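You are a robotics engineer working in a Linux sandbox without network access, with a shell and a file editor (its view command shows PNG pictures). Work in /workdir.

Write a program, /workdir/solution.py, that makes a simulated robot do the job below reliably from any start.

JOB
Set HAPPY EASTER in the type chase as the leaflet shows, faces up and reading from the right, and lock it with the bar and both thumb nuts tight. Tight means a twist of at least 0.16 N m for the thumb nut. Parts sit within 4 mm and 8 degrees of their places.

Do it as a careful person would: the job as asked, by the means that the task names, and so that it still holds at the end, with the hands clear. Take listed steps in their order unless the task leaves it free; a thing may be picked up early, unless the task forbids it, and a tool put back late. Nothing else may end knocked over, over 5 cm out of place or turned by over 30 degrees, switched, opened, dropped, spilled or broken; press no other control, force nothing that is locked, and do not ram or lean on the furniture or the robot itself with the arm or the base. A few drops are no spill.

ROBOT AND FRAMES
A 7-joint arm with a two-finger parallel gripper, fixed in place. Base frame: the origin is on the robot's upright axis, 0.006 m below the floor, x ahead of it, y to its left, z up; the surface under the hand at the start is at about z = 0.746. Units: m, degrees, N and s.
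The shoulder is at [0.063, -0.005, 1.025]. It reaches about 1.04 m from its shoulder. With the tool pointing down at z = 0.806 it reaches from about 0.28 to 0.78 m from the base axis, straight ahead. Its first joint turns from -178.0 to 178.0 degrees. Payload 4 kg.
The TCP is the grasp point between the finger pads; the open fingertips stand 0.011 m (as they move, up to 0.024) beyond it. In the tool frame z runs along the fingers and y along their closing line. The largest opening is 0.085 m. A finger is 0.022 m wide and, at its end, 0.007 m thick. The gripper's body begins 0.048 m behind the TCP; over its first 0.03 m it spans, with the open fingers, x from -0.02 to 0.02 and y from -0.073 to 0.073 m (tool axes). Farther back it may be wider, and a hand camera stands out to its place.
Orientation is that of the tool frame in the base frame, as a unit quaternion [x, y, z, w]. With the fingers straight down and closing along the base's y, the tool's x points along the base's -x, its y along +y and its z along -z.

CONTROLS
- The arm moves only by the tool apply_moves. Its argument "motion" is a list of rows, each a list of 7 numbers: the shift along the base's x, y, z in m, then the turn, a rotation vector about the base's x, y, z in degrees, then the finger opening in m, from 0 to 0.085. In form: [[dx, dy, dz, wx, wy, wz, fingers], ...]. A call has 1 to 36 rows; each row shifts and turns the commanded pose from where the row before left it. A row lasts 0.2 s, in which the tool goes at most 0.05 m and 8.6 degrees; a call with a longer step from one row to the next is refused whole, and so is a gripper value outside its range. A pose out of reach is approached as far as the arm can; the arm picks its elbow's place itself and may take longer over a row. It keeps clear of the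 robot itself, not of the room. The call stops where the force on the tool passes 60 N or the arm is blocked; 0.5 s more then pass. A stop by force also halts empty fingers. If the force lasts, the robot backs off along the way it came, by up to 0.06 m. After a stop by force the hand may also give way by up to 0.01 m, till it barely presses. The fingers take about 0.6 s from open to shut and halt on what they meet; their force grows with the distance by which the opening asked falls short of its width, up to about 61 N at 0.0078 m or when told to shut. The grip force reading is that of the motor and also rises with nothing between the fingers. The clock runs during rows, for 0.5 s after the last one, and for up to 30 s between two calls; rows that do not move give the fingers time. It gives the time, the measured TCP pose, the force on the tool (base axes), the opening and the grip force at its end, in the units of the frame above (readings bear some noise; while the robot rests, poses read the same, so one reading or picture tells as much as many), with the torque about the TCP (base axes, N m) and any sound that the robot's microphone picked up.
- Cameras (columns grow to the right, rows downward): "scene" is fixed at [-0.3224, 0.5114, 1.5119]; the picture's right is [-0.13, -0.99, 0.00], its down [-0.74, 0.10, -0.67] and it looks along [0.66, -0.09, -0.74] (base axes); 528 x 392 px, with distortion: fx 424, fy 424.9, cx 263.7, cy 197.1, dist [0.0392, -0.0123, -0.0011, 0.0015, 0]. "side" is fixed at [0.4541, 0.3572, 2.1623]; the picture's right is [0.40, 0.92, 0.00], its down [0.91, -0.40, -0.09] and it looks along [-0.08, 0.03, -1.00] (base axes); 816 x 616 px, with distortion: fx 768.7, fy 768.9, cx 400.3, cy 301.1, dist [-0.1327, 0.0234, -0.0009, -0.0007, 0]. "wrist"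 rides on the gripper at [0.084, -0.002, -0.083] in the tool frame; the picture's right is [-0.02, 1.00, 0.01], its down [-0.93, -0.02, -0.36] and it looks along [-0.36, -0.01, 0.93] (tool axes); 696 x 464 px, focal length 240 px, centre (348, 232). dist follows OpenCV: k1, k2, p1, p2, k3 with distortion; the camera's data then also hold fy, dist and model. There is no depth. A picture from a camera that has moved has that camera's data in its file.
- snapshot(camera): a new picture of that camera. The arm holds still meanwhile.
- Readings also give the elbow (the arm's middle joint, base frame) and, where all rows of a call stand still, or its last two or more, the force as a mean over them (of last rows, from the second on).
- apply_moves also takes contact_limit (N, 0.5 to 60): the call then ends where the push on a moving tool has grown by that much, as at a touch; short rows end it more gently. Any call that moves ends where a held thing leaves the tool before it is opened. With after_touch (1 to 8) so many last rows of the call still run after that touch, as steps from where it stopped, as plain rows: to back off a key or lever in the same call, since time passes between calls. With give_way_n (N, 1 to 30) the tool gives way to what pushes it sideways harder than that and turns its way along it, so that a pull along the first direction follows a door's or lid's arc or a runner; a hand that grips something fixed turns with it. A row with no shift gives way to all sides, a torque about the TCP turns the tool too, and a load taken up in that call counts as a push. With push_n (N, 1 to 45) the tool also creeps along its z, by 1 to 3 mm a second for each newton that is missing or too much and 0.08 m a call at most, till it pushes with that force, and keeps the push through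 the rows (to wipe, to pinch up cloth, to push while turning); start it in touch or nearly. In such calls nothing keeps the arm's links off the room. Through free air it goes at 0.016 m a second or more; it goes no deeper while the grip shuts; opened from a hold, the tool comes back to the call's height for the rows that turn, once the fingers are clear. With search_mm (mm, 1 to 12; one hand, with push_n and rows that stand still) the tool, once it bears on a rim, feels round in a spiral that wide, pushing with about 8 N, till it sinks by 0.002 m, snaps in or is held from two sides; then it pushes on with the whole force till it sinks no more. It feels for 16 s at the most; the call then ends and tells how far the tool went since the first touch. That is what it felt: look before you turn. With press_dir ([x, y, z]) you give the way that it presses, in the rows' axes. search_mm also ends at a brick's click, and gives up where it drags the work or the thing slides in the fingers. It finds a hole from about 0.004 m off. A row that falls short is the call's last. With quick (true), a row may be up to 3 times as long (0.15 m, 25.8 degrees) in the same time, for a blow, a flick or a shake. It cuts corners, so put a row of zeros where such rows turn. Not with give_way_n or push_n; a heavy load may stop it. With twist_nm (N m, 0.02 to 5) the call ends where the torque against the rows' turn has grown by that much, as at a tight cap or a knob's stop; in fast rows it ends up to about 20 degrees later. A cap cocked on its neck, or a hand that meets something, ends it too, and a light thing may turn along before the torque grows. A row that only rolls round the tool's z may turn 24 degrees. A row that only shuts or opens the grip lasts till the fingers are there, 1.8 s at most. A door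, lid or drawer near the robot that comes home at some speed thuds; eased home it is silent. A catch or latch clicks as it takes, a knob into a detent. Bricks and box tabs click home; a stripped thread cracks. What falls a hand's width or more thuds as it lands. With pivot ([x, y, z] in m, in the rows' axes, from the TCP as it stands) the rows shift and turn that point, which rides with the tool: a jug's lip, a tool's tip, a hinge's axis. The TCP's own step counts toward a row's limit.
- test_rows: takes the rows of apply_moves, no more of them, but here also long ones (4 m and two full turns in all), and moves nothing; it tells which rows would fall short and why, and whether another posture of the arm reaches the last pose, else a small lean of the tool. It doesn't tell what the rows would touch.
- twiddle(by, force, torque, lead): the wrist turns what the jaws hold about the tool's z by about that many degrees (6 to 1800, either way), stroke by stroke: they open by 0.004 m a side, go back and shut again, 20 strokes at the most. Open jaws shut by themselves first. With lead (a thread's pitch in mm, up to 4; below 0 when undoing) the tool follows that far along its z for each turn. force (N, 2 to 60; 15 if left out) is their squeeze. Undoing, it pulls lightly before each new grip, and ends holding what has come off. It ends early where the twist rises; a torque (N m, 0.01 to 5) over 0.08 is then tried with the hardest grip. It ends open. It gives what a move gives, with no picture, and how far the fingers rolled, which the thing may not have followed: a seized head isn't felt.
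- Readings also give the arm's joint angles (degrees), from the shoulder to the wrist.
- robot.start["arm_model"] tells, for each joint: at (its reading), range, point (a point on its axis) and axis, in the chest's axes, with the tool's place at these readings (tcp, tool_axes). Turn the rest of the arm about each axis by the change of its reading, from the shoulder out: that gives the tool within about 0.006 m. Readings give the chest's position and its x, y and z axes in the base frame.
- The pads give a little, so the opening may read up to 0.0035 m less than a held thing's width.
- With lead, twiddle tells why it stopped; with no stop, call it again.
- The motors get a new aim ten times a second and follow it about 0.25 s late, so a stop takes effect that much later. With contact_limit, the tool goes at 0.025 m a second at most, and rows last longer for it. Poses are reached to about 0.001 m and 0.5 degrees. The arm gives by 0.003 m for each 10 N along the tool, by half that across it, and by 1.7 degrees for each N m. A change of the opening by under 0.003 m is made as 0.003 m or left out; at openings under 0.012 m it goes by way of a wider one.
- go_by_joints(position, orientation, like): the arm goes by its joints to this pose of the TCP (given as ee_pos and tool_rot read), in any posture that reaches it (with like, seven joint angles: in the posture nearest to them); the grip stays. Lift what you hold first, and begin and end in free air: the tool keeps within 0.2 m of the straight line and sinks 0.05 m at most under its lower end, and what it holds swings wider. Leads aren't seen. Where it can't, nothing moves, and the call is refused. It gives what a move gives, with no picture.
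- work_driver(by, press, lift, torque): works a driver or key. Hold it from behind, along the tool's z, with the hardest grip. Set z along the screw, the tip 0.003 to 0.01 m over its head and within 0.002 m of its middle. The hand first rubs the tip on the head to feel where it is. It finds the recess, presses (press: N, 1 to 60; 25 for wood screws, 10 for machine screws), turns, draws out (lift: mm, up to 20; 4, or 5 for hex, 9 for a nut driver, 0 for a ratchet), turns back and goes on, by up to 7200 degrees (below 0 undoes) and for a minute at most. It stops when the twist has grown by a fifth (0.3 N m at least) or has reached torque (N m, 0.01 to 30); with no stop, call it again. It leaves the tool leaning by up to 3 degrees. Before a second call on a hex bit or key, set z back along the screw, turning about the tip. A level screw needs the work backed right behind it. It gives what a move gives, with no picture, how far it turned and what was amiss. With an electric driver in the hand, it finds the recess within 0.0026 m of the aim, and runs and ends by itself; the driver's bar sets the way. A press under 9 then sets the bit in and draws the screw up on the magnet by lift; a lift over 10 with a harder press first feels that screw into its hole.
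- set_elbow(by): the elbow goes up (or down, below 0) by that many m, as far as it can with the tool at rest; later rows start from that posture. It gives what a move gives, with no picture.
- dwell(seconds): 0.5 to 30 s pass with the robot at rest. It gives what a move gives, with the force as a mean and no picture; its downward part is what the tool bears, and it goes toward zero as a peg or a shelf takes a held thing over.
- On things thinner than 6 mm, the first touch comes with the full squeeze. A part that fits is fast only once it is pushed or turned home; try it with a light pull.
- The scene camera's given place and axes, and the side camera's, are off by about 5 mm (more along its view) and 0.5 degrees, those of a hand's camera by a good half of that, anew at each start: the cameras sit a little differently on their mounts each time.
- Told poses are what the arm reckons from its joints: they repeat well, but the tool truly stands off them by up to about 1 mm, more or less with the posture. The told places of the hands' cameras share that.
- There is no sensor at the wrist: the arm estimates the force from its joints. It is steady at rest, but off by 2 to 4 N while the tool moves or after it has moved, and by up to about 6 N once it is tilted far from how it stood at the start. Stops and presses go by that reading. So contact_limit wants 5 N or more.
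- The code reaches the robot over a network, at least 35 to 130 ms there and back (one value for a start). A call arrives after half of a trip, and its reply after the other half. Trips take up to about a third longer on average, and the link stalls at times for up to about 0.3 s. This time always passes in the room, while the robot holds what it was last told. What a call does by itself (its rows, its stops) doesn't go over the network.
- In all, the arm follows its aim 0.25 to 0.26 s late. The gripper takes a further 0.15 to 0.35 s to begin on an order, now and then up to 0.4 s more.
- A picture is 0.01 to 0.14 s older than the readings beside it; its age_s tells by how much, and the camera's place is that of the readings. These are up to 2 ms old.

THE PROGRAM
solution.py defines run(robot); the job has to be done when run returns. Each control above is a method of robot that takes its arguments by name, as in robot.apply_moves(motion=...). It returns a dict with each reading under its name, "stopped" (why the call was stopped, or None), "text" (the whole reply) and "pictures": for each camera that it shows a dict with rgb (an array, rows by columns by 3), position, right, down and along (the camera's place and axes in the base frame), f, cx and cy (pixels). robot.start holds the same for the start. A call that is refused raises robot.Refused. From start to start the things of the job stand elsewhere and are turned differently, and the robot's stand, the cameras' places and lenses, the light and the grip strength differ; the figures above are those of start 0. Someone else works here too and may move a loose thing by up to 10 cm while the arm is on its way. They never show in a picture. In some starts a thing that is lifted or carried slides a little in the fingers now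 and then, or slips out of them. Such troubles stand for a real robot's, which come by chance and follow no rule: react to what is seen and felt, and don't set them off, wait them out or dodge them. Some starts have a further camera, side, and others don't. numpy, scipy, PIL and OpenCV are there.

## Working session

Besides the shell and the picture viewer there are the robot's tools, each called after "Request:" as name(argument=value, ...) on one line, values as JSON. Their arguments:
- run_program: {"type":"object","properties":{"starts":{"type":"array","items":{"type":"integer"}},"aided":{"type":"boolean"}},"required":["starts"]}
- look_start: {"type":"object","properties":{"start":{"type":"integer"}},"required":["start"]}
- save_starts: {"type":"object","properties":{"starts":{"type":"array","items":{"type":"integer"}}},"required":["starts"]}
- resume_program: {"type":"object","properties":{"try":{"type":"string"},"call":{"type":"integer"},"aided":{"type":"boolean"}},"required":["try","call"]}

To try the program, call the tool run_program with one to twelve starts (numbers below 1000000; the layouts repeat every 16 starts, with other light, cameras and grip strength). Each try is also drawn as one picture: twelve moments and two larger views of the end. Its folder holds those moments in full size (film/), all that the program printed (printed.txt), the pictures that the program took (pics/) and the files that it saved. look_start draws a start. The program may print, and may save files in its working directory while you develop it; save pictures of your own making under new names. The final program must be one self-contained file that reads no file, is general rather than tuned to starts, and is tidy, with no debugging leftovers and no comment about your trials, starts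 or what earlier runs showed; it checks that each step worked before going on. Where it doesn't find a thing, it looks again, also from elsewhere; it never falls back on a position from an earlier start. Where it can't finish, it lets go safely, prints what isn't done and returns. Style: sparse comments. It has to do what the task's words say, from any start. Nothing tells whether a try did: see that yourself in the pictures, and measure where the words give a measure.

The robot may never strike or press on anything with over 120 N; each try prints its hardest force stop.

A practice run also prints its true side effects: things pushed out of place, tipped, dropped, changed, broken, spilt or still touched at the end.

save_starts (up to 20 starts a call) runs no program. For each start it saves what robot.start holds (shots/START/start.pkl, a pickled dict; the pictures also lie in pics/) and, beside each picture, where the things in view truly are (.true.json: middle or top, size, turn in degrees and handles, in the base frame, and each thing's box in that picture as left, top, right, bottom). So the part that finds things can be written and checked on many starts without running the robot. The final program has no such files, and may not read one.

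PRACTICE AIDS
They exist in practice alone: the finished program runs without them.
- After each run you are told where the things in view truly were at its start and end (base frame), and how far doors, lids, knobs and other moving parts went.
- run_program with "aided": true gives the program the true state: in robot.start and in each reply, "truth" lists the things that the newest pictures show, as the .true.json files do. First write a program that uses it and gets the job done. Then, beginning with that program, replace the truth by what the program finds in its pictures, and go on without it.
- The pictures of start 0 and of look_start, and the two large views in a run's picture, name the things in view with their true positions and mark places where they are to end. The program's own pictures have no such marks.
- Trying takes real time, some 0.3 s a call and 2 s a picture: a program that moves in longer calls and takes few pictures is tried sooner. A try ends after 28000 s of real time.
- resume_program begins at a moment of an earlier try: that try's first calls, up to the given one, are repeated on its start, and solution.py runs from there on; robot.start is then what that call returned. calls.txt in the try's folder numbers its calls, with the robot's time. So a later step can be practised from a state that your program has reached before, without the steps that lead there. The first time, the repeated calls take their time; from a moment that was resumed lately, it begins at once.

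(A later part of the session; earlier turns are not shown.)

```bash
cd /workdir && cat src/90_job.py
```

```text
# ---------------------------------------------------------------- the job

def seats(scale):
    """Every part in its place in the chase's frame, in the leaflet's order."""
    places = [("bar", 0, 0, 0)]
    for side, row in ROWS:
        lefts = WALL_X - np.cumsum([WIDTHS[kind] for kind in row])
        places += [(kind, left + WIDTHS[kind] / 2, side * ROW_Y, 0) for kind, left in zip(row, lefts)]
    places += [("nut", side * STUD_X, 0, BAR_TOP) for side in (1, -1)]
    return [Part(kind, shift(np.array(place) * MM * scale), scale) for kind, *place in places]


class Compositor(Scout):
    """Takes the parts one by one and puts them into the chase."""

    def do_job(self):
        self.survey()
        places = seats(self.chase.scale)
        for stage in (places[:-2], places):
            for _ in range(3):
                for seat in stage:
                    if seat not in self.seated:
                        self.install(seat)
                self.inspect()
                if all(seat in self.seated for seat in stage):
                    break
            else:
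                raise Mishap("not all parts stay in their places")

    def install(self, seat):
        failures, chance, self.terrain.berth = [], np.random.default_rng(0), BERTH
        for _ in range(14):
            try:
                self.recover()
                parts = self.find(seat.kind)
                if self.advance(seat, parts[len(failures) // 2 % len(parts)], lambda grip: grip.cost + chance.normal(0, 2 * len(failures))):
                    return
            except Mishap as trouble:
                failures.append(str(trouble))
                if isinstance(trouble, NoRoom):
                    self.terrain.berth = max(self.terrain.berth - 2, 0)
                if failures.count(failures[-1]) > 4:
                    break
        raise Mishap(f"{seat.kind}: {failures[-1] if failures else 'it could not be brought into a good grip'}")

    def advance(self, seat, part, rating):
        """Seat a part, or else move it to where it can be taken better. Returns whether it is seated."""
        onward = seating_grips(seat.at(self.chase.pose @ seat.pose), self.surroundings(part)) if part.kind == seat.kind else []
        if part.kind == seat.kind and not onward:
            raise NoRoom("there is no room to put it in")
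        heights = self.terrain.heights([self.chase, *(other for other in self.parts() if other is not part)])
        direct = [(grip, way) for way in same_ways(part.kind) if part.tilt < (15 if part.kind == "bar" else 5)
                  for grip in grips_at(part.turned(way).pose, onward, heights, self.arm.stance)]
        if direct:
            grip, way = min(direct, key=lambda option: rating(option[0]))
            part.pose = part.turned(way).pose
            self.take(part, grip)
            self.put_in(seat)
            return True
        by_direction = {}
        for grip in sorted((grip for grips in all_grips(part) for grip in grips_at(part.pose, grips, heights, self.arm.stance)), key=rating):
            by_direction.setdefault(grip.pose[:3, :3].tobytes(), []).append(grip._replace(cost=rating(grip)))
        grips = [grip for group in by_direction.values() for grip in group[:13:4]]
        grip, hand = plan_rest(part, grips, onward, heights, *self.terrain.free_places([self.chase, *self.parts()]))
        self.take(part, grip)
        self.set_down(hand)
        return False

    def surroundings(self, but=None):
        return self.terrain.heights([self.chase, *(part for part in self.loose if part is not but)])

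    def recover(self):
        """Get the hand empty and into free air."""
        self.lift()
        if self.held:
            self.see_held(self.arm.look())
            grip = Grip(0, inverse(self.held.pose), self.arm.width, 0)
            things = [self.chase, *self.parts()]
            self.set_down(plan_rest(self.held, [grip], [], self.terrain.heights(things), *self.terrain.free_places(things))[1])

    def lift(self, least=0.0):
        pose = self.above(self.arm.aim, least)
        if distance(pose, self.arm.aim) > 2 * MM:
            self.arm.glide(pose, 0.012, rest=2)

    def take(self, part, grip):
        arm = self.arm
        arm.opening = grip.width + grip.room
        self.travel(self.above(part.pose @ grip.pose, 0.024))
        self.loose.remove(part)
        self.views, self.doubts = [], [part.centre]
        slack = 0.1 if swing(part.pose, part.levelled().pose) < 0.1 else 1
        seen = found_again(part, [arm.look()], [1.5, 1.5, 0.3, slack, slack, 1.5], self.parts())
        if seen is None or distance(seen.pose, part.pose) > 4 * MM:
            raise Mishap("it is not where it was")
        hand = seen.pose @ grip.pose
        if arm.feel(raised(self.above(hand, 0.024), -4 * MM), hand) and distance(arm.pose, hand) > 2.5 * MM:
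            raise Mishap("the fingers met something")
        arm.fingers(grip.width - SQUEEZE)
        if abs(arm.width - grip.width) > 4.5 * MM:
            arm.fingers(grip.width + grip.room)
            raise Mishap("the fingers did not close on it")
        self.held, self.doubts = part.at(inverse(grip.pose)), []
        self.lift(0.016)
        self.check_hold(arm.look())

    def check_grip(self):
        if not self.arm.grips():
            self.held, self.doubts = None, [origin(self.arm.pose)]
            raise Mishap("it slipped out of the fingers")

    def see_held(self, view):
        """Measure how the part sits in the fingers; returns whether that is as before."""
        self.check_grip()
        part = self.in_hand()[0]
        seen = seen_in_hand(part, view)
        self.held = seen.at(inverse(self.arm.pose) @ seen.pose)
        return seen.share > 0.3 and distance(seen.pose, part.pose) < 1.8 * MM and swing(seen.pose, part.pose) < 4

    def check_hold(self, view):
        if not self.see_held(view):
            raise Mishap("it slid in the fingers")

    def release(self, room):
        part = self.in_hand()[0]
        self.held, self.views, self.doubts = None, [], [part.centre]
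        self.arm.fingers(self.arm.width + room)
        self.lift(0.024)
        return part

    def set_down(self, hand):
        self.travel(self.above(hand))
        self.check_hold(self.arm.look())
        lowest = apply(hand @ self.held.pose, self.held.rim())[:, 2].min()
        hand = raised(hand, self.terrain.table + 0.5 * MM - lowest)
        if self.arm.feel(hand) and distance(self.arm.pose, hand) > 5 * MM:
            self.check_grip()
            self.terrain.mat[footprints(self.in_hand(), 15)] = 0
            raise Mishap("the place on the mat is not free")
        part = self.release(14 * MM)
        if part.kind != "bar" and self.examine(part.centre):
            self.doubts = []

    def put_in(self, seat):
        arm, scale = self.arm, self.chase.scale
        room = (origin(seat.pose)[0] - seat.size[0] / 2 + WALL_X * MM * scale) * (seat.kind in FACES)
        entry = shift(-min(room / 2, 3 * MM), 0, 0.7 * MM) @ seat.pose
        for _ in range(4):
            self.travel(self.above(self.chase.pose @ entry @ inverse(self.held.pose)))
            view = arm.look()
            if not self.see_chase([view]):
                self.find_chase_again()
                continue
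            self.check_hold(view)
            hand = self.chase.pose @ entry @ inverse(self.held.pose)
            if distance(self.above(hand), arm.pose) < 2.5 * MM and swing(hand, arm.pose) < 2:
                break
        else:
            raise Mishap("it could not be lined up with its place")
        self.lower(hand, (7.2 if seat.kind == "nut" else 4) * MM * scale)
        if seat.kind == "nut":
            try:
                Tightening(self, seat).run()
            finally:
                self.release(SQUEEZE)
        else:
            if room > 5 * MM:
                arm.feel(shift(3.6 * MM * self.chase.pose[:3, 0]) @ arm.aim)
            self.release(8 * MM)
        view = arm.look()
        self.see_chase([view], [seat.at(self.chase.pose @ seat.pose)])
        if not self.in_place(seat, [view]) and not self.in_place(seat, self.find_chase_again()):
            raise Mishap("it does not sit in its place")
        self.seated, self.doubts = [*self.seated, seat], []

    def lower(self, hand, slack):
        """Bring the held part down, and feel for the opening if it lands on a rim."""
        arm = self.arm
        for _ in range(3):
            height = origin(arm.pose)[2] - origin(hand)[2]
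            touched = arm.feel(raised(hand, max(height - 3 * MM, 0)), hand)
            self.check_grip()
            if not touched or origin(arm.pose)[2] - origin(hand)[2] < slack:
                return
            arm.follow([arm.aim], rest=2, push_n=6, search_mm=3, press_dir=[0, 0, -1])
            arm.aim = arm.pose
            hand = raised(arm.pose, origin(hand)[2] - origin(arm.pose)[2])
        raise Mishap("it does not go down into its place")

    def in_place(self, seat, views):
        part = seat.at(self.chase.pose @ seat.pose)
        others = [other.at(self.chase.pose @ other.pose) for other in self.seated if other is not seat]
        views = views_on(part.centre, views, 3) or views
        near = part.slid(views, lattice(around(3, 0.5), around(1, 0.5), [0]) * MM @ part.pose[:3, :3].T)
        seen = found_again(near, views, [1, 1, 0.5, 2, 2, 2], others)
        return (seen is not None and distance(seen.pose, part.pose) < 2.8 * MM and swing(seen.pose, part.pose) < 5.5
                and abs(seen.outline() - part.outline())[:, 2].max() < 2.5 * MM)

    def inspect(self):
        views = self.find_chase_again()
        for seat in [seat for seat in self.seated if seat.kind != "bar" and not self.in_place(seat, views)]:
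            self.seated.remove(seat)
            self.doubts = [self.chase.centre]


def run(robot):
    scene = robot.start["pictures"]["scene"]
    eye, along = np.array(scene["position"]), np.array(scene["along"])
    job = Compositor(Arm(robot), float(bearing(eye + along * (0.75 - eye[2]) / along[2] - ROOT)))
    try:
        job.do_job()
        print("HAPPY EASTER is set and both nuts are tight.")
    except (Mishap, robot.Refused) as trouble:
        for _ in range(3 if job.chase else 0):
            with contextlib.suppress(Mishap, robot.Refused):
                job.recover()
        left = NEEDED - collections.Counter(seat.kind for seat in job.seated)
        print(f"Stopped: {trouble}. Not in place: {', '.join(left.elements())}.")
```

```bash
cd /workdir && cat src/10_core.py src/20_view.py src/30_fit.py
```

```text
"""Set HAPPY EASTER in the type chase and lock it with the bar and both thumb nuts."""
import collections
import contextlib
import copy
import functools
import itertools

import cv2
import numpy as np
from scipy import ndimage
from scipy.spatial.transform import Rotation

MM = 0.001
X, Y, Z = np.eye(3)


class Mishap(Exception):
    """A step did not work."""


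class NoRoom(Mishap):
    """The hand would come too near to something."""


# ---------------------------------------------------------------- poses: 4 x 4, single or stacked

def unit(v):
    return v / (np.linalg.norm(v, axis=-1, keepdims=True) + 1e-20)


def dot(a, b):
    return np.sum(a * b, -1)


def wrap(angle):
    return (angle + 180) % 360 - 180


def bearing(v):
    return np.degrees(np.arctan2(v[..., 1], v[..., 0]))


def angle_between(a, b):
    return np.degrees(np.arccos(np.clip(dot(unit(a), unit(b)), -1, 1)))


def vector(*components):
    return np.stack(np.broadcast_arrays(*components), -1).astype(float)


def shift(*v):
    v = np.asarray(v[0]) if len(v) == 1 else vector(*v)
    T = np.zeros(v.shape[:-1] + (4, 4)) + np.eye(4)
    T[..., :3, 3] = v
    return T


def turn(axis, degrees=1.0):
    v = np.asarray(axis, float) * np.asarray(degrees)[..., None]
    T = shift(v * 0)
    T[..., :3, :3] = Rotation.from_rotvec(v.reshape(-1, 3), degrees=True).as_matrix().reshape(v.shape + (3,))
    return T


def turning(a, b):
    """The shortest turn from one direction to another."""
    return turn(unit(np.cross(a + 1e-9 * X, b)), angle_between(a, b))


def about(point, T):
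    return shift(point) @ T @ shift(-point)


def scaled(scale):
    return np.diag([*np.ones(3) * scale, 1])


def origin(T):
    return T[..., :3, 3]


def inverse(T):
    return np.linalg.inv(T)


def apply(T, points):
    moved = np.asarray(points) @ np.swapaxes(T[..., :3, :3], -1, -2)
    return moved + (origin(T) if np.ndim(points) == 1 else T[..., None, :3, 3])


def rotation_vector(a, b):
    """The turn from pose a to pose b, about the base's axes, in degrees."""
    return Rotation.from_matrix(b[..., :3, :3] @ np.swapaxes(a[..., :3, :3], -1, -2)).as_rotvec(degrees=True)


def nudged(T, step):
    """T shifted by step[:3] (mm) and turned in place by step[3:6] (degrees), in base axes."""
    out = shift(origin(T) + np.asarray(step[:3]) * MM)
    out[:3, :3] = cv2.Rodrigues(np.radians(step[3:6]))[0] @ T[:3, :3]
    return out


def distance(a, b):
    return np.linalg.norm(origin(a) - origin(b), axis=-1)


def swing(a, b):
    return np.linalg.norm(rotation_vector(a, b), axis=-1)


def raised(T, height):
    return shift(0, 0, height) @ T


def lattice(*axes):
    return np.stack(np.meshgrid(*axes, indexing="ij"), -1).reshape(-1, len(axes))


def around(reach, step):
    return np.arange(-reach, reach + step / 2, step)


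def span(x, y, z):
    """A box as its lowest and highest corner, from three ranges in mm."""
    return np.sort(np.transpose([x, y, z]), axis=0) * MM


def corners(box):
    return lattice(*box.T)


def surface(box, step):
    points = lattice(*(np.linspace(a, b, 2 + int((b - a) / step)) for a, b in box.T))
    return points[np.any((points == box[0]) | (points == box[1]), 1)]


# ---------------------------------------------------------------- the hand and its camera

OPEN = 0.085
PAD = 11 * MM


def fingertip(opening):
    """How far the fingertips stand beyond the TCP."""
    return np.sqrt(0.0572 ** 2 - (opening / 2 - 0.006) ** 2) - 0.0332


def hand_boxes(opening):
    """The fingers in eight boxes, then palm, wrist and camera, in the tool frame."""
    half, tip = opening / 2 / MM, fingertip(opening) / MM
    finger = ((11, 7.5, -8, 0), (11, 11, -22, -8), (11, 16, -38, -22), (20, 31, -62, -37))
    reach = 62 + half / 4
    return [*(span((-x, x), (side * half, side * (half + y)), (tip + back, tip + front))
              for x, y, back, front in finger for side in (1, -1)),
            span((-20, 20), (-reach, reach), (-100, tip - 60)),
            span((-39, 39), (-43, 43), (-150, -62)),
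            span((-46, 46), (-46, 46), (-350, -130)),
            span((40, 92), (-48, 48), (-215, -135)),
            span((40, 112), (-28, 28), (-125, -74))]


@functools.lru_cache(32)
def hand_points(opening, room=2 * MM):
    """Points all over the hand, with some room round the pads and more round the rest."""
    boxes = hand_boxes(opening)
    pads = [surface(box + np.outer([-1, 1], [room, room, 0]), 4 * MM) for box in boxes[:6]]
    rest = [surface(box + [[-5 * MM], [5 * MM]], 12 * MM if box[1, 2] > -0.1 else 20 * MM) for box in boxes[6:]]
    return np.vstack(pads + rest)


class View:
    """A picture with the pose of its camera (x right, y down, z along)."""

    def __init__(self, picture, hand=None, opening=OPEN, correction=np.eye(4)):
        self.rgb = np.ascontiguousarray(picture["rgb"], np.uint8)
        self.f, self.centre = picture["f"], np.array([picture["cx"], picture["cy"]]) - 0.5
        self.told = shift(picture["position"])
        axes = np.transpose([picture["right"], picture["down"], picture["along"]])
        self.told[:3, :3] = Rotation.from_matrix(axes).as_matrix()
        self.hand, self.opening = hand, opening
        self.correct(correction)

    def correct(self, correction):
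        self.pose = self.told @ correction
        self.eye = origin(self.pose)
        vars(self).pop("halved", None)
        self.free = np.ones(self.rgb.shape[:2], np.uint8)
        if self.hand is not None:
            margin = 9 if np.allclose(correction, np.eye(4)) else 2
            for box in hand_boxes(self.opening)[:9]:
                self.blank(self.free, apply(self.hand, np.maximum(corners(box), [-1, -1, -0.085])), margin)

    def grain(self):
        """Each pixel's edge direction as a doubled-angle vector, longer for a clearer edge."""
        smooth = cv2.GaussianBlur(tones(self.rgb), (0, 0), 0.9)
        u, v = (cv2.Sobel(smooth, cv2.CV_32F, a, 1 - a, scale=1 / 8) for a in (1, 0))
        doubled = np.dstack([(u * u - v * v).sum(2), 2 * (u * v).sum(2)])
        size = np.sqrt(np.linalg.norm(doubled, axis=2, keepdims=True))
        return np.int8(127 * doubled / (size * size + 3 * size + 4))

    def blank(self, mask, points, margin):
        """Clear the outline of some points in a mask of the picture."""
        if np.min((points - self.eye) @ self.pose[:3, 2]) > 0.005:
            hull = cv2.convexHull(np.round(self.project(points)).astype(np.int32))
            cv2.fillConvexPoly(mask, hull, 0)
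            cv2.polylines(mask, [hull], True, 0, 2 * margin)

    def without(self, parts, behind):
        """The picture's free area, less the parts that may hide another one."""
        mask = self.free.copy()
        depth = np.linalg.norm(behind.centre - self.eye) + behind.size[0] - behind.size[1]
        for part in parts:
            if np.linalg.norm(part.centre - self.eye) < depth + 0.01 and part.outline()[:, 2].max() > behind.centre[2] - 0.004:
                self.blank(mask, part.outline(), 1)
        return mask

    def project(self, points, pose=None):
        pose = self.pose if pose is None else pose
        local = (points - pose[:3, 3]) @ pose[:3, :3]
        return local[..., :2] / np.maximum(local[..., 2:], 1e-4) * self.f + self.centre

    def rays(self, pixels):
        flat = (np.asarray(pixels, float) - self.centre) / self.f
        return flat @ self.pose[:3, :2].T + self.pose[:3, 2]

    def at_height(self, pixels, z):
        rays = self.rays(pixels)
        return self.eye + rays * ((z - self.eye[2]) / np.minimum(rays[..., 2], -1e-3))[..., None]

    def sees(self, points):
        return pick(self.free, self.project(points)) > 0

    def homography(self, plane):
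        lens = np.array([[self.f, 0, self.centre[0]], [0, self.f, self.centre[1]], [0, 0, 1]])
        return lens @ (inverse(self.pose) @ plane)[:3, [0, 1, 3]]

    def rectified(self, image, plane, size, step, method=cv2.INTER_LINEAR):
        """The image on a square grid about a plane's origin: columns along its x, rows along its y."""
        corner = plane @ shift((X + Y) * (1 - size) / 2 * step)
        return warped(image, self.homography(corner) * [step, step, 1], (size, size), method)

    def halved(self):
        small = copy.copy(self)
        vars(small).pop("grain", None)
        small.rgb = cv2.resize(self.rgb, None, fx=0.5, fy=0.5, interpolation=cv2.INTER_AREA)
        small.free = cv2.resize(self.free, small.rgb.shape[1::-1], interpolation=cv2.INTER_NEAREST)
        small.f, small.centre = self.f / 2, (self.centre - 0.5) / 2
        return small


def warped(image, homography, shape, method=cv2.INTER_LINEAR):
    return cv2.warpPerspective(image, homography, shape[1::-1], flags=method | cv2.WARP_INVERSE_MAP)


def disc(radius):
    return cv2.getStructuringElement(cv2.MORPH_ELLIPSE, (2 * radius + 1, 2 * radius + 1))


def pick(image, pixels):
    """The image's nearest values, and zero outside it."""
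    u, v = np.moveaxis(np.round(np.clip(pixels, -1, 1e4)).astype(int), -1, 0)
    inside = (u >= 0) & (v >= 0) & (u < image.shape[1]) & (v < image.shape[0])
    values = image[v * inside, u * inside]
    return values * (inside if image.ndim == 2 else inside[..., None])


def tones(rgb):
    """Brightness, red against green, and yellow against blue."""
    return cv2.transform(rgb.astype(np.float32), np.array([[.35, .45, .2], [1.2, -1.2, 0], [.4, .4, -.8]]))


# ---------------------------------------------------------------- fitting shapes to edges

class Prism:
    """Closed outlines (mm, the inside on their left) drawn out between two heights."""

    def __init__(self, loops, low, high, dark=False, step=2.0):
        self.low, self.high, self.dark = low * MM, high * MM, dark
        rim, along, posts, before, after = [], [], [], [], []
        for loop in loops:
            loop = np.array(loop, float)
            sides = np.roll(loop, -1, 0) - loop
            for corner, side, last in zip(loop, sides, np.roll(sides, 1, 0)):
                count = max(1, int(np.linalg.norm(side) / step + 0.3))
                rim += [corner + side * (i + 0.75) / (count + 0.5) for i in range(count)]
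                along += [unit(side)] * count
                for z in np.arange(low + 2, high - 1.9, step):
                    posts.append([*corner, z])
                    before.append(unit(last))
                    after.append(unit(side))
        self.rim, self.along = np.array(rim) * MM, np.array(along)
        self.posts = np.reshape(posts, (-1, 3)) * MM
        self.before, self.after = np.reshape(before, (-1, 2)), np.reshape(after, (-1, 2))
        self.origin = np.min(loops[0], axis=0) - 1
        self.plan = np.zeros(np.int32(np.ptp(loops[0], axis=0) * 5 + 10)[::-1], np.uint8)
        cv2.fillPoly(self.plan, [np.int32(np.round((loop - self.origin) * 5)) for loop in loops], 1)

    def contains(self, points):
        inside = (points[..., 2] > self.low) & (points[..., 2] < self.high)
        inside[inside] = pick(self.plan, (points[inside][:, :2] / MM - self.origin) * 5) > 0
        return inside

    def edges(self, eye):
        """Points on the edges that face an eye, their directions, and which way the open air lies."""
        def outward(along):
            return np.c_[along[:, 1], -along[:, 0], np.zeros(len(along))]

        count = len(self.rim)
        flat, side, up = np.c_[self.along, np.zeros(count)], outward(self.along), np.tile(Z, (count, 1))
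        points = np.vstack([np.c_[self.rim, [self.high] * count], np.c_[self.rim, [self.low] * count], self.posts])
        along = np.vstack([flat, flat, np.tile(Z, (len(self.posts), 1))])
        first, second = np.vstack([side, side, outward(self.before)]), np.vstack([up, -up, outward(self.after)])
        sight = unit(eye - points)
        a, b = np.sum(first * sight, 1), np.sum(second * sight, 1)
        keep = a * b < 0
        if not self.dark and self.high - self.low > 5 * MM:
            keep |= (np.minimum(a, b) > 0.15) & (np.sum(first * second, 1) < 0.5)
        return points[keep], along[keep], unit(first + second)[keep]


def rectangle(x, y):
    return np.array([(-x, -y), (x, -y), (x, y), (-x, y)])


def circle(radius, x=0.0, count=24):
    angles = np.arange(count) * 2 * np.pi / count
    return np.c_[x + radius * np.cos(angles), radius * np.sin(angles)]


SIGHT_STEPS = np.array([0.3, 1, 2, 3, 4.5, 6, 8, 11, 14, 18, 23, 29, 36, 45]) * MM


def visible_edges(shape, eye):
    found = [prism.edges(eye) for prism in shape]
    points, along, air = (np.vstack(column) for column in zip(*found))
    dark = np.concatenate([[prism.dark] * len(edges[0]) for prism, edges in zip(shape, found)]) > 0
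    lines = (points + air * 0.4 * MM)[:, None] + unit(eye - points)[:, None] * SIGHT_STEPS[:, None]
    lines[..., 2] += np.where(air[:, 2:] < 0, 0.3 * MM, 0)
    clear = ~np.any([prism.contains(lines).any(1) for prism in shape], 0)
    return points[clear], along[clear], air[clear], dark[clear]


def nearest_edges(image, pixels, normals, dark, reach):
    """Offset along each normal to the best edge within reach, and that edge's strength."""
    steps = np.arange(-reach - 1.5, reach + 1.6, 0.5)
    sideways = normals[:, ::-1] * [1, -1]
    profile = 0
    for side in (-1.2, 0, 1.2):
        grid = (pixels + side * sideways)[:, None] + normals[:, None] * steps[:, None]
        profile += tones(cv2.remap(image, np.float32(grid), None, cv2.INTER_LINEAR, borderMode=cv2.BORDER_REPLICATE))
    slope = (profile[:, 3:] - profile[:, :-3]) / 4.5
    steps = (steps[3:] + steps[:-3]) / 2
    wrong_way = dark[:, None] & (slope[..., 0] < 0) & (slope.sum(2) < 0)
    strength = np.linalg.norm(slope, axis=2) * np.where(wrong_way, 0.05, 1)
    left, middle, right = strength[:, :-2], strength[:, 1:-1], strength[:, 2:]
    peak = (middle >= left) & (middle > right)
    best = np.argmax(peak * np.sqrt(middle) * np.exp(-(steps[1:-1] / reach) ** 2), 1)
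    left, middle, right, peak = (a[np.arange(len(best)), best] for a in (left, middle, right, peak))
    fraction = np.clip((right - left) / np.maximum(4 * middle - 2 * left - 2 * right, 1e-6), -1, 1)
    return steps[best + 1] + 0.5 * fraction, middle * peak


def fit_edges(sightings, spread, reaches):
    """Fit parameters of known spread so that shapes lie on the pictures' edges.

    A sighting is (shape, view, mask, place); place(parameters, view) gives the shape's and the camera's pose.
    Returns the parameters, the share of edge points that found an edge, and their number.
    """
    spread = np.array(spread, float)
    state, free = np.zeros(len(spread)), np.flatnonzero(spread)
    share, count = 0.0, 0
    for reach in reaches:
        rows, offsets, strengths = [], [], []
        for shape, view, mask, place in sightings:
            def pixels_of(points, state):
                pose, camera = place(state, view)
                return view.project(apply(pose, points), camera)

            pose, camera = place(state, view)
            points, along, air, dark = visible_edges(shape, apply(inverse(pose), camera[:3, 3]))
            pixels = pixels_of(points, state)
            seen = pick(mask[4:-4, 4:-4], pixels - 4) > 0
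            if seen.sum() < 6:
                continue
            points, along, air, dark, pixels = (a[seen] for a in (points, along, air, dark, pixels))
            normals = unit(pixels_of(points + along * MM, state) - pixels)[:, ::-1] * [1, -1]
            normals[np.sum(normals * (pixels_of(points + air * MM, state) - pixels), 1) < 0] *= -1
            offset, strength = nearest_edges(view.rgb, pixels, normals, dark, reach)
            moved = [pixels_of(points, state + 0.01 * step) - pixels for step in np.diag(spread)[free]]
            rows.append(np.sum(np.array(moved) * normals, 2).T * 100)
            offsets.append(offset)
            strengths.append(strength)
        if not rows:
            return state, 0.0, 0
        rows, offsets, strengths = np.vstack(rows), np.concatenate(offsets), np.concatenate(strengths)
        step = np.zeros(len(free))
        for width in (reach, reach / 2, reach / 4, reach / 4):
            weight = strengths ** 2 / (strengths ** 2 + 16) / (1 + ((offsets - rows @ step) / width) ** 2) ** 2
            weighted = rows.T * weight / max(1, reach / 2) ** 2
            step = np.linalg.solve(weighted @ rows + np.eye(len(free)), weighted @ offsets - state[free] / spread[free])
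        state[free] += step * spread[free]
        hit = (np.abs(offsets - rows @ step) < 0.8) & (strengths > 2.5)
        share, count = hit.mean(), hit.sum()
    return state, share, count


def edge_scores(shape, pose, offsets, view):
    """How well the shape lies on edges, from -1 to 1, for each of many shifts of its pose."""
    points, along, _, _ = visible_edges(shape, apply(inverse(pose), view.eye))
    points, ahead = apply(pose, points), apply(pose, points + along * MM)
    u, v = unit(view.project(ahead) - view.project(points)).T
    pixels = view.project(points + offsets[:, None])
    match = np.sum(pick(view.grain, pixels) * np.c_[v * v - u * u, -2 * u * v], 2)
    return np.sum(match * pick(view.free, pixels), 1) / (127 * len(points) + 1)
```

```bash
cd /workdir && cut -c1-200 src/40_parts.py; cat src/50_arm.py
```

```text
# ---------------------------------------------------------------- the parts, in mm at scale 1

DEPTH, SHOULDER, TYPE_HIGH = 24.0, 20.8, 23.3
WIDTHS = {"daisy": 15.45, "egg": 18.0, "H": 20.25, "A": 20.25, "P": 18.0, "Y": 19.6, "E": 16.85, "S": 16.6,
          "T": 19.0, "R": 19.6, "B": 18.0, "N": 20.25}
SIZES = {"chase": (230.4, 95.2, 23.0), "forme": (230.4, 95.2, 23.0), "bar": (222.0, 24.0, 12.0), "nut": (22.6, 22.6, 20.0),
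         "block": (20.0, 20.0, 20.0), **{kind: (width, DEPTH, TYPE_HIGH) for kind, width in WIDTHS.items()}}
STUD_X, STUD_TOP, BAR_TOP, NUT_NECK = 100.0, 23.0, 12.0, 9.5
WALL_X, WALL_Y, WALL_TOP, ROW_Y = 64.8, 37.3, 9.0, 24.65
PLATE, BOARD = 5.9, 8.0

# The leaflet's rows, each from the right, with the side of the bar that it stands on.
ROWS = ((1, ("daisy", "H", "A", "P", "P", "Y", "daisy")), (-1, ("E", "A", "S", "T", "E", "R", "egg")))
NEEDED = collections.Counter(["bar", *(kind for _, row in ROWS for kind in row), "nut", "nut"])

# Outlines of the faces as x y pairs in tenths of a mm; a bar begins a hole.
FACES = {
    "daisy": "37 -21 56 -19 65 -8 65 8 56 19 37 21 45 39 39 52 25 60 11 58 0 43 -11 58 -25 60 -39 52 -45 39 -37 21 "
             "-56 19 -65 8 -65 -8 -56 -19 -37 -22 -45 -39 -39 -52 -25 -60 -11 -58 0 -43 11 -58 25 -60 39 -52 45 -39 "
             "| 6 -10 -6 -10 -12 0 -6 10 6 10 12 0",
    "egg": "-16 95 -37 80 -57 48 -69 10 -71 -25 -63 -60 -42 -86 -15 -96 15 -96 42 -86 63 -60 71 -25 69 10 57 48 "
           "37 80 16 95 | -35 -29 -49 -25 -49 -11 -35 -7 -27 -18 | 4 -29 -10 -25 -10 -11 4 -7 12 -18 | 43 -29 "
           "29 -25 29 -11 43 -7 51 -18",
    "H": "-21 20 -21 52 -8 52 -8 94 -89 94 -89 52 -75 52 -75 -52 -89 -52 -89 -94 -8 -94 -8 -52 -21 -52 -21 -20 "
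         "21 -20 21 -52 8 -52 8 -94 89 -94 89 -52 75 -52 75 52 89 52 89 94 8 94 8 52 21 52 21 20",
    "A": "-90 -93 2 -93 2 -52 -14 -52 -10 -32 30 -32 34 -52 18 -52 18 -93 90 -93 90 -51 76 -51 48 53 64 53 64 93 "
         "-36 93 -74 -51 -90 -51 | -2 -3 10 49 24 -3",
    "P": "-20 -93 76 -93 76 -52 62 -52 62 52 76 52 76 93 -14 93 -41 89 -62 75 -74 54 -76 31 -69 4 -51 -16 -23 -26 "
         "9 -26 9 -52 -20 -52 | 9 55 9 13 -12 14 -22 25 -22 43 -12 54",
    "Y": "-57 -92 54 -92 54 -50 25 -50 25 -12 70 54 86 54 86 92 -5 92 -5 54 4 54 -13 30 -30 54 -18 54 -18 92 -85 92 "
         "-85 54 -71 54 -28 -12 -28 -50 -57 -50",
    "E": "-71 -93 71 -93 71 -51 57 -51 57 51 71 51 71 93 -70 93 -70 20 -39 20 -33 53 3 53 3 22 -23 22 -23 -19 3 -19 "
         "3 -53 -33 -53 -40 -14 -71 -14",
    "S": "-68 32 -30 32 -20 51 -1 60 15 55 16 40 0 31 -23 25 -43 15 -59 1 -68 -19 -71 -40 -66 -61 -53 -78 -35 -90 "
         "-13 -94 9 -93 27 -86 40 -77 45 -92 71 -92 71 -29 30 -29 22 -52 2 -61 -14 -56 -16 -41 0 -32 24 -25 44 -17 "
         "59 -1 68 19 70 40 65 62 53 79 34 90 12 94 -5 93 -22 87 -34 76 -41 90 -68 90",
    "T": "-56 -93 56 -93 56 -52 27 -52 27 53 45 53 51 18 82 18 82 93 -82 93 -82 18 -51 18 -45 53 -27 53 -27 -52 "
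         "-56 -52",
    "R": "-86 -94 -42 -94 -24 -84 -16 -66 -8 -32 0 -20 18 -18 18 -52 4 -52 4 -94 86 -94 86 -52 70 -52 70 52 86 52 "
         "86 94 -12 94 -44 88 -64 70 -70 46 -62 20 -40 2 -56 -12 -66 -50 -86 -52 | 18 54 18 18 -6 20 -16 30 -16 44 "
         "-6 54",
    "B": "-32 92 -65 73 -76 43 -71 18 -58 1 -72 -16 -78 -42 -65 -75 -32 -93 78 -94 78 -53 62 -53 62 52 78 52 78 94 "
         "| 9 55 9 19 -12 19 -23 38 -12 55 | 9 -15 9 -54 -15 -54 -27 -34 -15 -15",
    "N": "-90 53 -73 53 -73 -94 -15 -94 39 10 39 -52 23 -52 23 -94 89 -94 89 -52 73 -52 73 54 89 54 89 94 13 94 "
         "-41 -9 -41 53 -25 53 -25 94 -90 94",
}


@functools.lru_cache(None)
def face_loops(kind):
    return [np.array(loop.split(), float).reshape(-1, 2) / 10 for loop in FACES[kind].split("|")]


@functools.lru_cache(None)
def shape_of(kind):
    """A part's prisms. Its origin is in the middle of its foot; the chase's is on top of its plate."""
    x, y, z = np.array(SIZES[kind]) / [2, 2, 1]
    if kind == "chase":
        half = np.array([(WALL_X, WALL_Y), (WALL_X, 12.7), (76.5, 12.7), (76.5, 46.6)])
        wall = np.vstack([half, half[::-1] * [-1, 1]])
        return [Prism([rectangle(x, y)], -0.2, 0, step=4),
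                *(Prism([wall * side], 0, WALL_TOP, dark=True, step=3) for side in (1, -1))]
    if kind == "forme":
        rows = [rectangle(WALL_X - 0.7, DEPTH / 2) + (0, side * ROW_Y) for side in (1, -1)]
        return [*shape_of("chase"), *shape_of("bar"), *(Prism([row], WALL_TOP, SHOULDER, step=4) for row in rows)]
    if kind == "bar":
        holes = [circle(3.8, side * STUD_X, 12)[::-1] for side in (1, -1)]
        return [Prism([rectangle(x, y), *holes], 0, z, step=3)]
    if kind == "nut":
        bore = circle(3.25, 0, 12)[::-1]
        return [Prism([circle(x), bore], NUT_NECK, z), Prism([circle(7), bore], 0, NUT_NECK)]
    if kind == "block":
        return [Prism([rectangle(x, y)], 0, z)]
    return [Prism([rectangle(x, y)], 0, SHOULDER), Prism(face_loops(kind), SHOULDER, z, dark=True)]


class Part:
    def __init__(self, kind, pose, scale):
        self.kind, self.pose, self.scale = kind, pose, scale
        self.shape = shape_of(kind)
        self.size = np.array(SIZES[kind]) * MM * scale
        self.box = self.size * [[-0.5, -0.5, 0], [0.5, 0.5, 1]]
        self.share = 0.0

    @property
    def centre(self):
        return apply(self.pose, self.box.mean(0))

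    @property
    def tilt(self):
        return angle_between(self.pose[:3, 2], Z)

    def outline(self):
        return apply(self.pose, corners(self.box))

    def sides(self):
        return np.vstack([self.pose[:3, :3].T, -self.pose[:3, :3].T])

    def rim(self):
        """Points in the part's frame on which it can rest."""
        if self.kind != "nut":
            return corners(self.box)
        return np.vstack([vector(*prism.rim.T, z) for prism in self.shape for z in (prism.low, prism.high)]) * self.scale

    def boxes(self):
        if self.kind != "chase":
            return [self.box]
        quarter = (span((0, 116), (0, 48), (-1, 0)), span((0, 77), (WALL_Y, 47), (0, WALL_TOP)),
                   span((WALL_X, 77), (12, 47), (0, WALL_TOP)), span((STUD_X - 3, STUD_X + 3), (0, 3), (0, STUD_TOP)))
        return [box * signs * self.scale for box in quarter for signs in lattice((1, -1), (1, -1), [1])]

    def at(self, pose):
        return Part(self.kind, pose, self.scale)

    def turned(self, degrees):
        return self.at(self.pose @ turn(Z, degrees))

    def levelled(self):
        """This part tipped onto its nearest face."""
        slopes = self.pose[2, :3]
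        up = self.pose[:3, abs(slopes).argmax()] * np.sign(slopes[abs(slopes).argmax()])
        return self.at(about(self.centre, turning(up, Z)) @ self.pose)

    def facing_along(self, side):
        """This plain block with its axes renamed so that a given side is its face."""
        change = np.round(turning(Z, np.round(side @ self.pose[:3, :3])))
        size = abs(self.size @ change[:3, :3])
        block = Part("block", self.pose @ shift(self.box.mean(0)) @ change @ shift(-size * Z / 2), size / MM / SIZES["block"])
        block.share = self.share
        return block

    def fitted(self, views, spread, reaches=(5, 3, 2, 1.5), hidden_by=(), axes=np.eye(4)):
        """This part moved onto its edges; spread is the doubt in its shift (mm), turn (degrees) and size (%)."""
        def changed(state):
            scale = self.scale * (1 + state[6:].squeeze() / 100) if len(state) > 6 else self.scale
            step = (state[:6].reshape(2, 3) @ axes[:3, :3].T).ravel()
            return nudged(middle, step) @ shift(-self.box.mean(0) * scale / self.scale), scale

        def place(state, view):
            pose, scale = changed(state)
            return pose @ scaled(scale), view.pose

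        middle = self.pose @ shift(self.box.mean(0))
        sightings = [(self.shape, view, view.without(hidden_by, self), place) for view in views]
        state, share, count = fit_edges(sightings, spread, reaches)
        part = Part(self.kind, *changed(state))
        part.share = share * min(1, count / 25)
        return part

    def slid(self, views, offsets):
        """This part at the one of many shifts that puts it best on edges."""
        scores = np.mean([edge_scores(self.shape, self.pose @ scaled(self.scale), offsets, view) for view in views], 0)
        part = self.at(shift(offsets[scores.argmax()]) @ self.pose)
        part.share = scores.max()
        return part


def best_of(parts, count=1):
    return sorted(parts, key=lambda part: -part.share)[:count]


# ---------------------------------------------------------------- the arm

ROOT = np.array([0.06, 0.0, 1.025])
UPPER_ARM, FOREARM, HAND_LENGTH = 0.4208, 0.3143, 0.3095
LEFTMOST = 103  # farther left, the forearm meets the mast on the robot's stand
DOWN = turn(X, 180)


def posture(poses):
    """With the elbow on top: the wrist's distance from the shoulder, and the last three joint angles."""
    arm = origin(poses) - HAND_LENGTH * poses[..., :3, 2] - ROOT
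    stretch = np.linalg.norm(arm, axis=-1, keepdims=True)
    side = unit(np.cross(Z, arm))
    out = (UPPER_ARM ** 2 - FOREARM ** 2 + stretch ** 2) / (2 * stretch)
    elbow = unit(arm) * out + np.cross(unit(arm), side) * np.sqrt(np.maximum(UPPER_ARM ** 2 - out ** 2, 0))
    hinge = np.cross(arm - elbow, poses[..., :3, 2])
    roll = bearing(vector(-dot(hinge, poses[..., :3, 1]), dot(hinge, poses[..., :3, 0])))
    return stretch[..., 0], angle_between(hinge, side), angle_between(arm - elbow, poses[..., :3, 2]), roll


def reachable(poses):
    stretch, swivel, bend, roll = posture(poses)
    return ((stretch > 0.262) & (stretch < 0.718) & (swivel < 85) & (bend > 8) & (bend < 108) & (abs(roll) < 168)
            & (bearing(apply(poses, -HAND_LENGTH * Z) - ROOT) < LEFTMOST))


def from_stance(stance):
    """A hand pose from azimuth, radius and height, its twist, and its lean outward and to the left."""
    azimuth, radius, z, twist, outward, left = np.moveaxis(np.asarray(stance, float), -1, 0)
    return (shift(*ROOT[:2], z) @ turn(Z, azimuth) @ shift(radius, 0, 0) @ turn(vector(left, -outward, 0))
            @ turn(Z, twist) @ DOWN)


def to_stance(pose):
    azimuth = bearing(origin(pose) - ROOT)
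    local = turn(Z, -azimuth) @ shift(*-ROOT[:2], 0) @ pose
    lean = unit(local[..., :2, 2]) * angle_between(local[..., :3, 2], -Z)[..., None]
    twist = bearing((turn(vector(-lean[..., 1], lean[..., 0], 0)) @ local)[..., :3, 0])
    roll = posture(pose)[3]
    return vector(azimuth, local[..., 0, 3], local[..., 2, 3], roll + wrap(twist - roll), lean[..., 0], lean[..., 1])


def effort(a, b):
    """About how many rows it takes from one stance to another."""
    change = b - a
    way = np.linalg.norm(change[..., :3] * vector(np.radians(np.maximum(a, b)[..., 1]), 1, 1), axis=-1)
    spin = np.hypot(change[..., 0] + change[..., 3], np.linalg.norm(change[..., 4:], axis=-1))
    return np.maximum(way / 0.045, spin / 8)


def gap(a, b):
    return np.r_[(origin(b) - origin(a)) / MM, rotation_vector(a, b)]


def straight(a, b, step=0.049):
    count = 1 + int(max(distance(a, b) / step, swing(a, b) / 8.4))
    return [nudged(a, gap(a, b) * (i + 1) / count) for i in range(count)]


class Arm:
    def __init__(self, robot):
        self.robot, self.opening, self.correction = robot, OPEN, np.eye(4)
        self.note(robot.start, afresh=True)
        self.sample = self.look()
        self.mount = inverse(self.pose) @ self.sample.told

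    def note(self, reply, afresh=False):
        self.pose = shift(reply["ee_pos"])
        self.pose[:3, :3] = Rotation.from_quat(reply["tool_rot"]).as_matrix()
        self.stance, roll = to_stance(self.pose), reply["joint angles"][6]
        self.stance[3] = roll + wrap(self.stance[3] - roll)
        self.width, self.twist = reply["width"], reply["wrist_torque"][2]
        if afresh or reply["stopped"]:
            self.aim, self.readings = self.pose, 0
        return reply

    def follow(self, poses, rest=0, **options):
        """Go through some poses; returns why the arm stopped early, if it did."""
        poses = np.array([self.aim, *(p for a, b in zip([self.aim, *poses], poses) for p in straight(a, b))])
        steps = np.c_[np.diff(origin(poses), axis=0), rotation_vector(poses[:-1], poses[1:])].round(6).tolist()
        rows = [step + [self.opening] for step in steps + [[0.0] * 6] * rest]
        self.aim = poses[-1]
        for first in range(0, len(rows), 36):
            reply = self.note(self.robot.apply_moves(motion=rows[first:first + 36], **options))
            if reply["stopped"]:
                return reply["stopped"]
            if "out of reach" in reply["text"]:
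                self.note(reply, afresh=True)
                return "a pose is out of reach"
        return None

    def go(self, poses, rest=1, **options):
        """A move through free air. Where such moves end tells where the commanded pose lies."""
        stopped = self.follow(poses, rest, **options)
        if stopped:
            raise Mishap(stopped)
        self.readings = 1 if distance(self.aim, self.pose) > 2 * MM or swing(self.aim, self.pose) > 1.5 else self.readings + 1
        self.aim = nudged(self.aim, gap(self.aim, self.pose) / min(self.readings, 4))
        if distance(self.pose, poses[-1]) > 10 * MM or swing(self.pose, poses[-1]) > 5:
            raise Mishap("the arm fell short of a pose")

    def square_up(self, stance):
        """Go to a stance high in the air, with the elbow on top."""
        pose = from_stance(stance)
        try:
            self.note(self.robot.go_by_joints(position=origin(pose).tolist(), like=[stance[0], 10, 0, 85, 0, 80, stance[3]],
                                              orientation=Rotation.from_matrix(pose[:3, :3]).as_quat().tolist()), afresh=True)
        except self.robot.Refused:
            self.sweep(stance)

    def sweep(self, stance):
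        self.go(from_stance(np.linspace(self.stance, stance, 2 + int(effort(self.stance, stance)))[1:]), rest=2)

    def glide(self, pose, step=0.015, **options):
        self.go(straight(self.aim, pose, step), **options)

    def feel(self, *poses):
        """Go slowly through some poses; returns whether something was touched on the way."""
        steps = [p for a, b in zip([self.aim, *poses], poses) for p in straight(a, b, 3 * MM)]
        return self.follow(steps, contact_limit=7) is not None

    def fingers(self, opening):
        self.opening = float(np.clip(opening, 0, OPEN))
        self.follow([self.aim], rest=2)

    def grips(self):
        return self.width > self.opening + 2 * MM

    def look(self):
        picture = self.robot.snapshot(camera="wrist")["pictures"]["wrist"]
        return View(picture, self.pose, self.width, self.correction)
```

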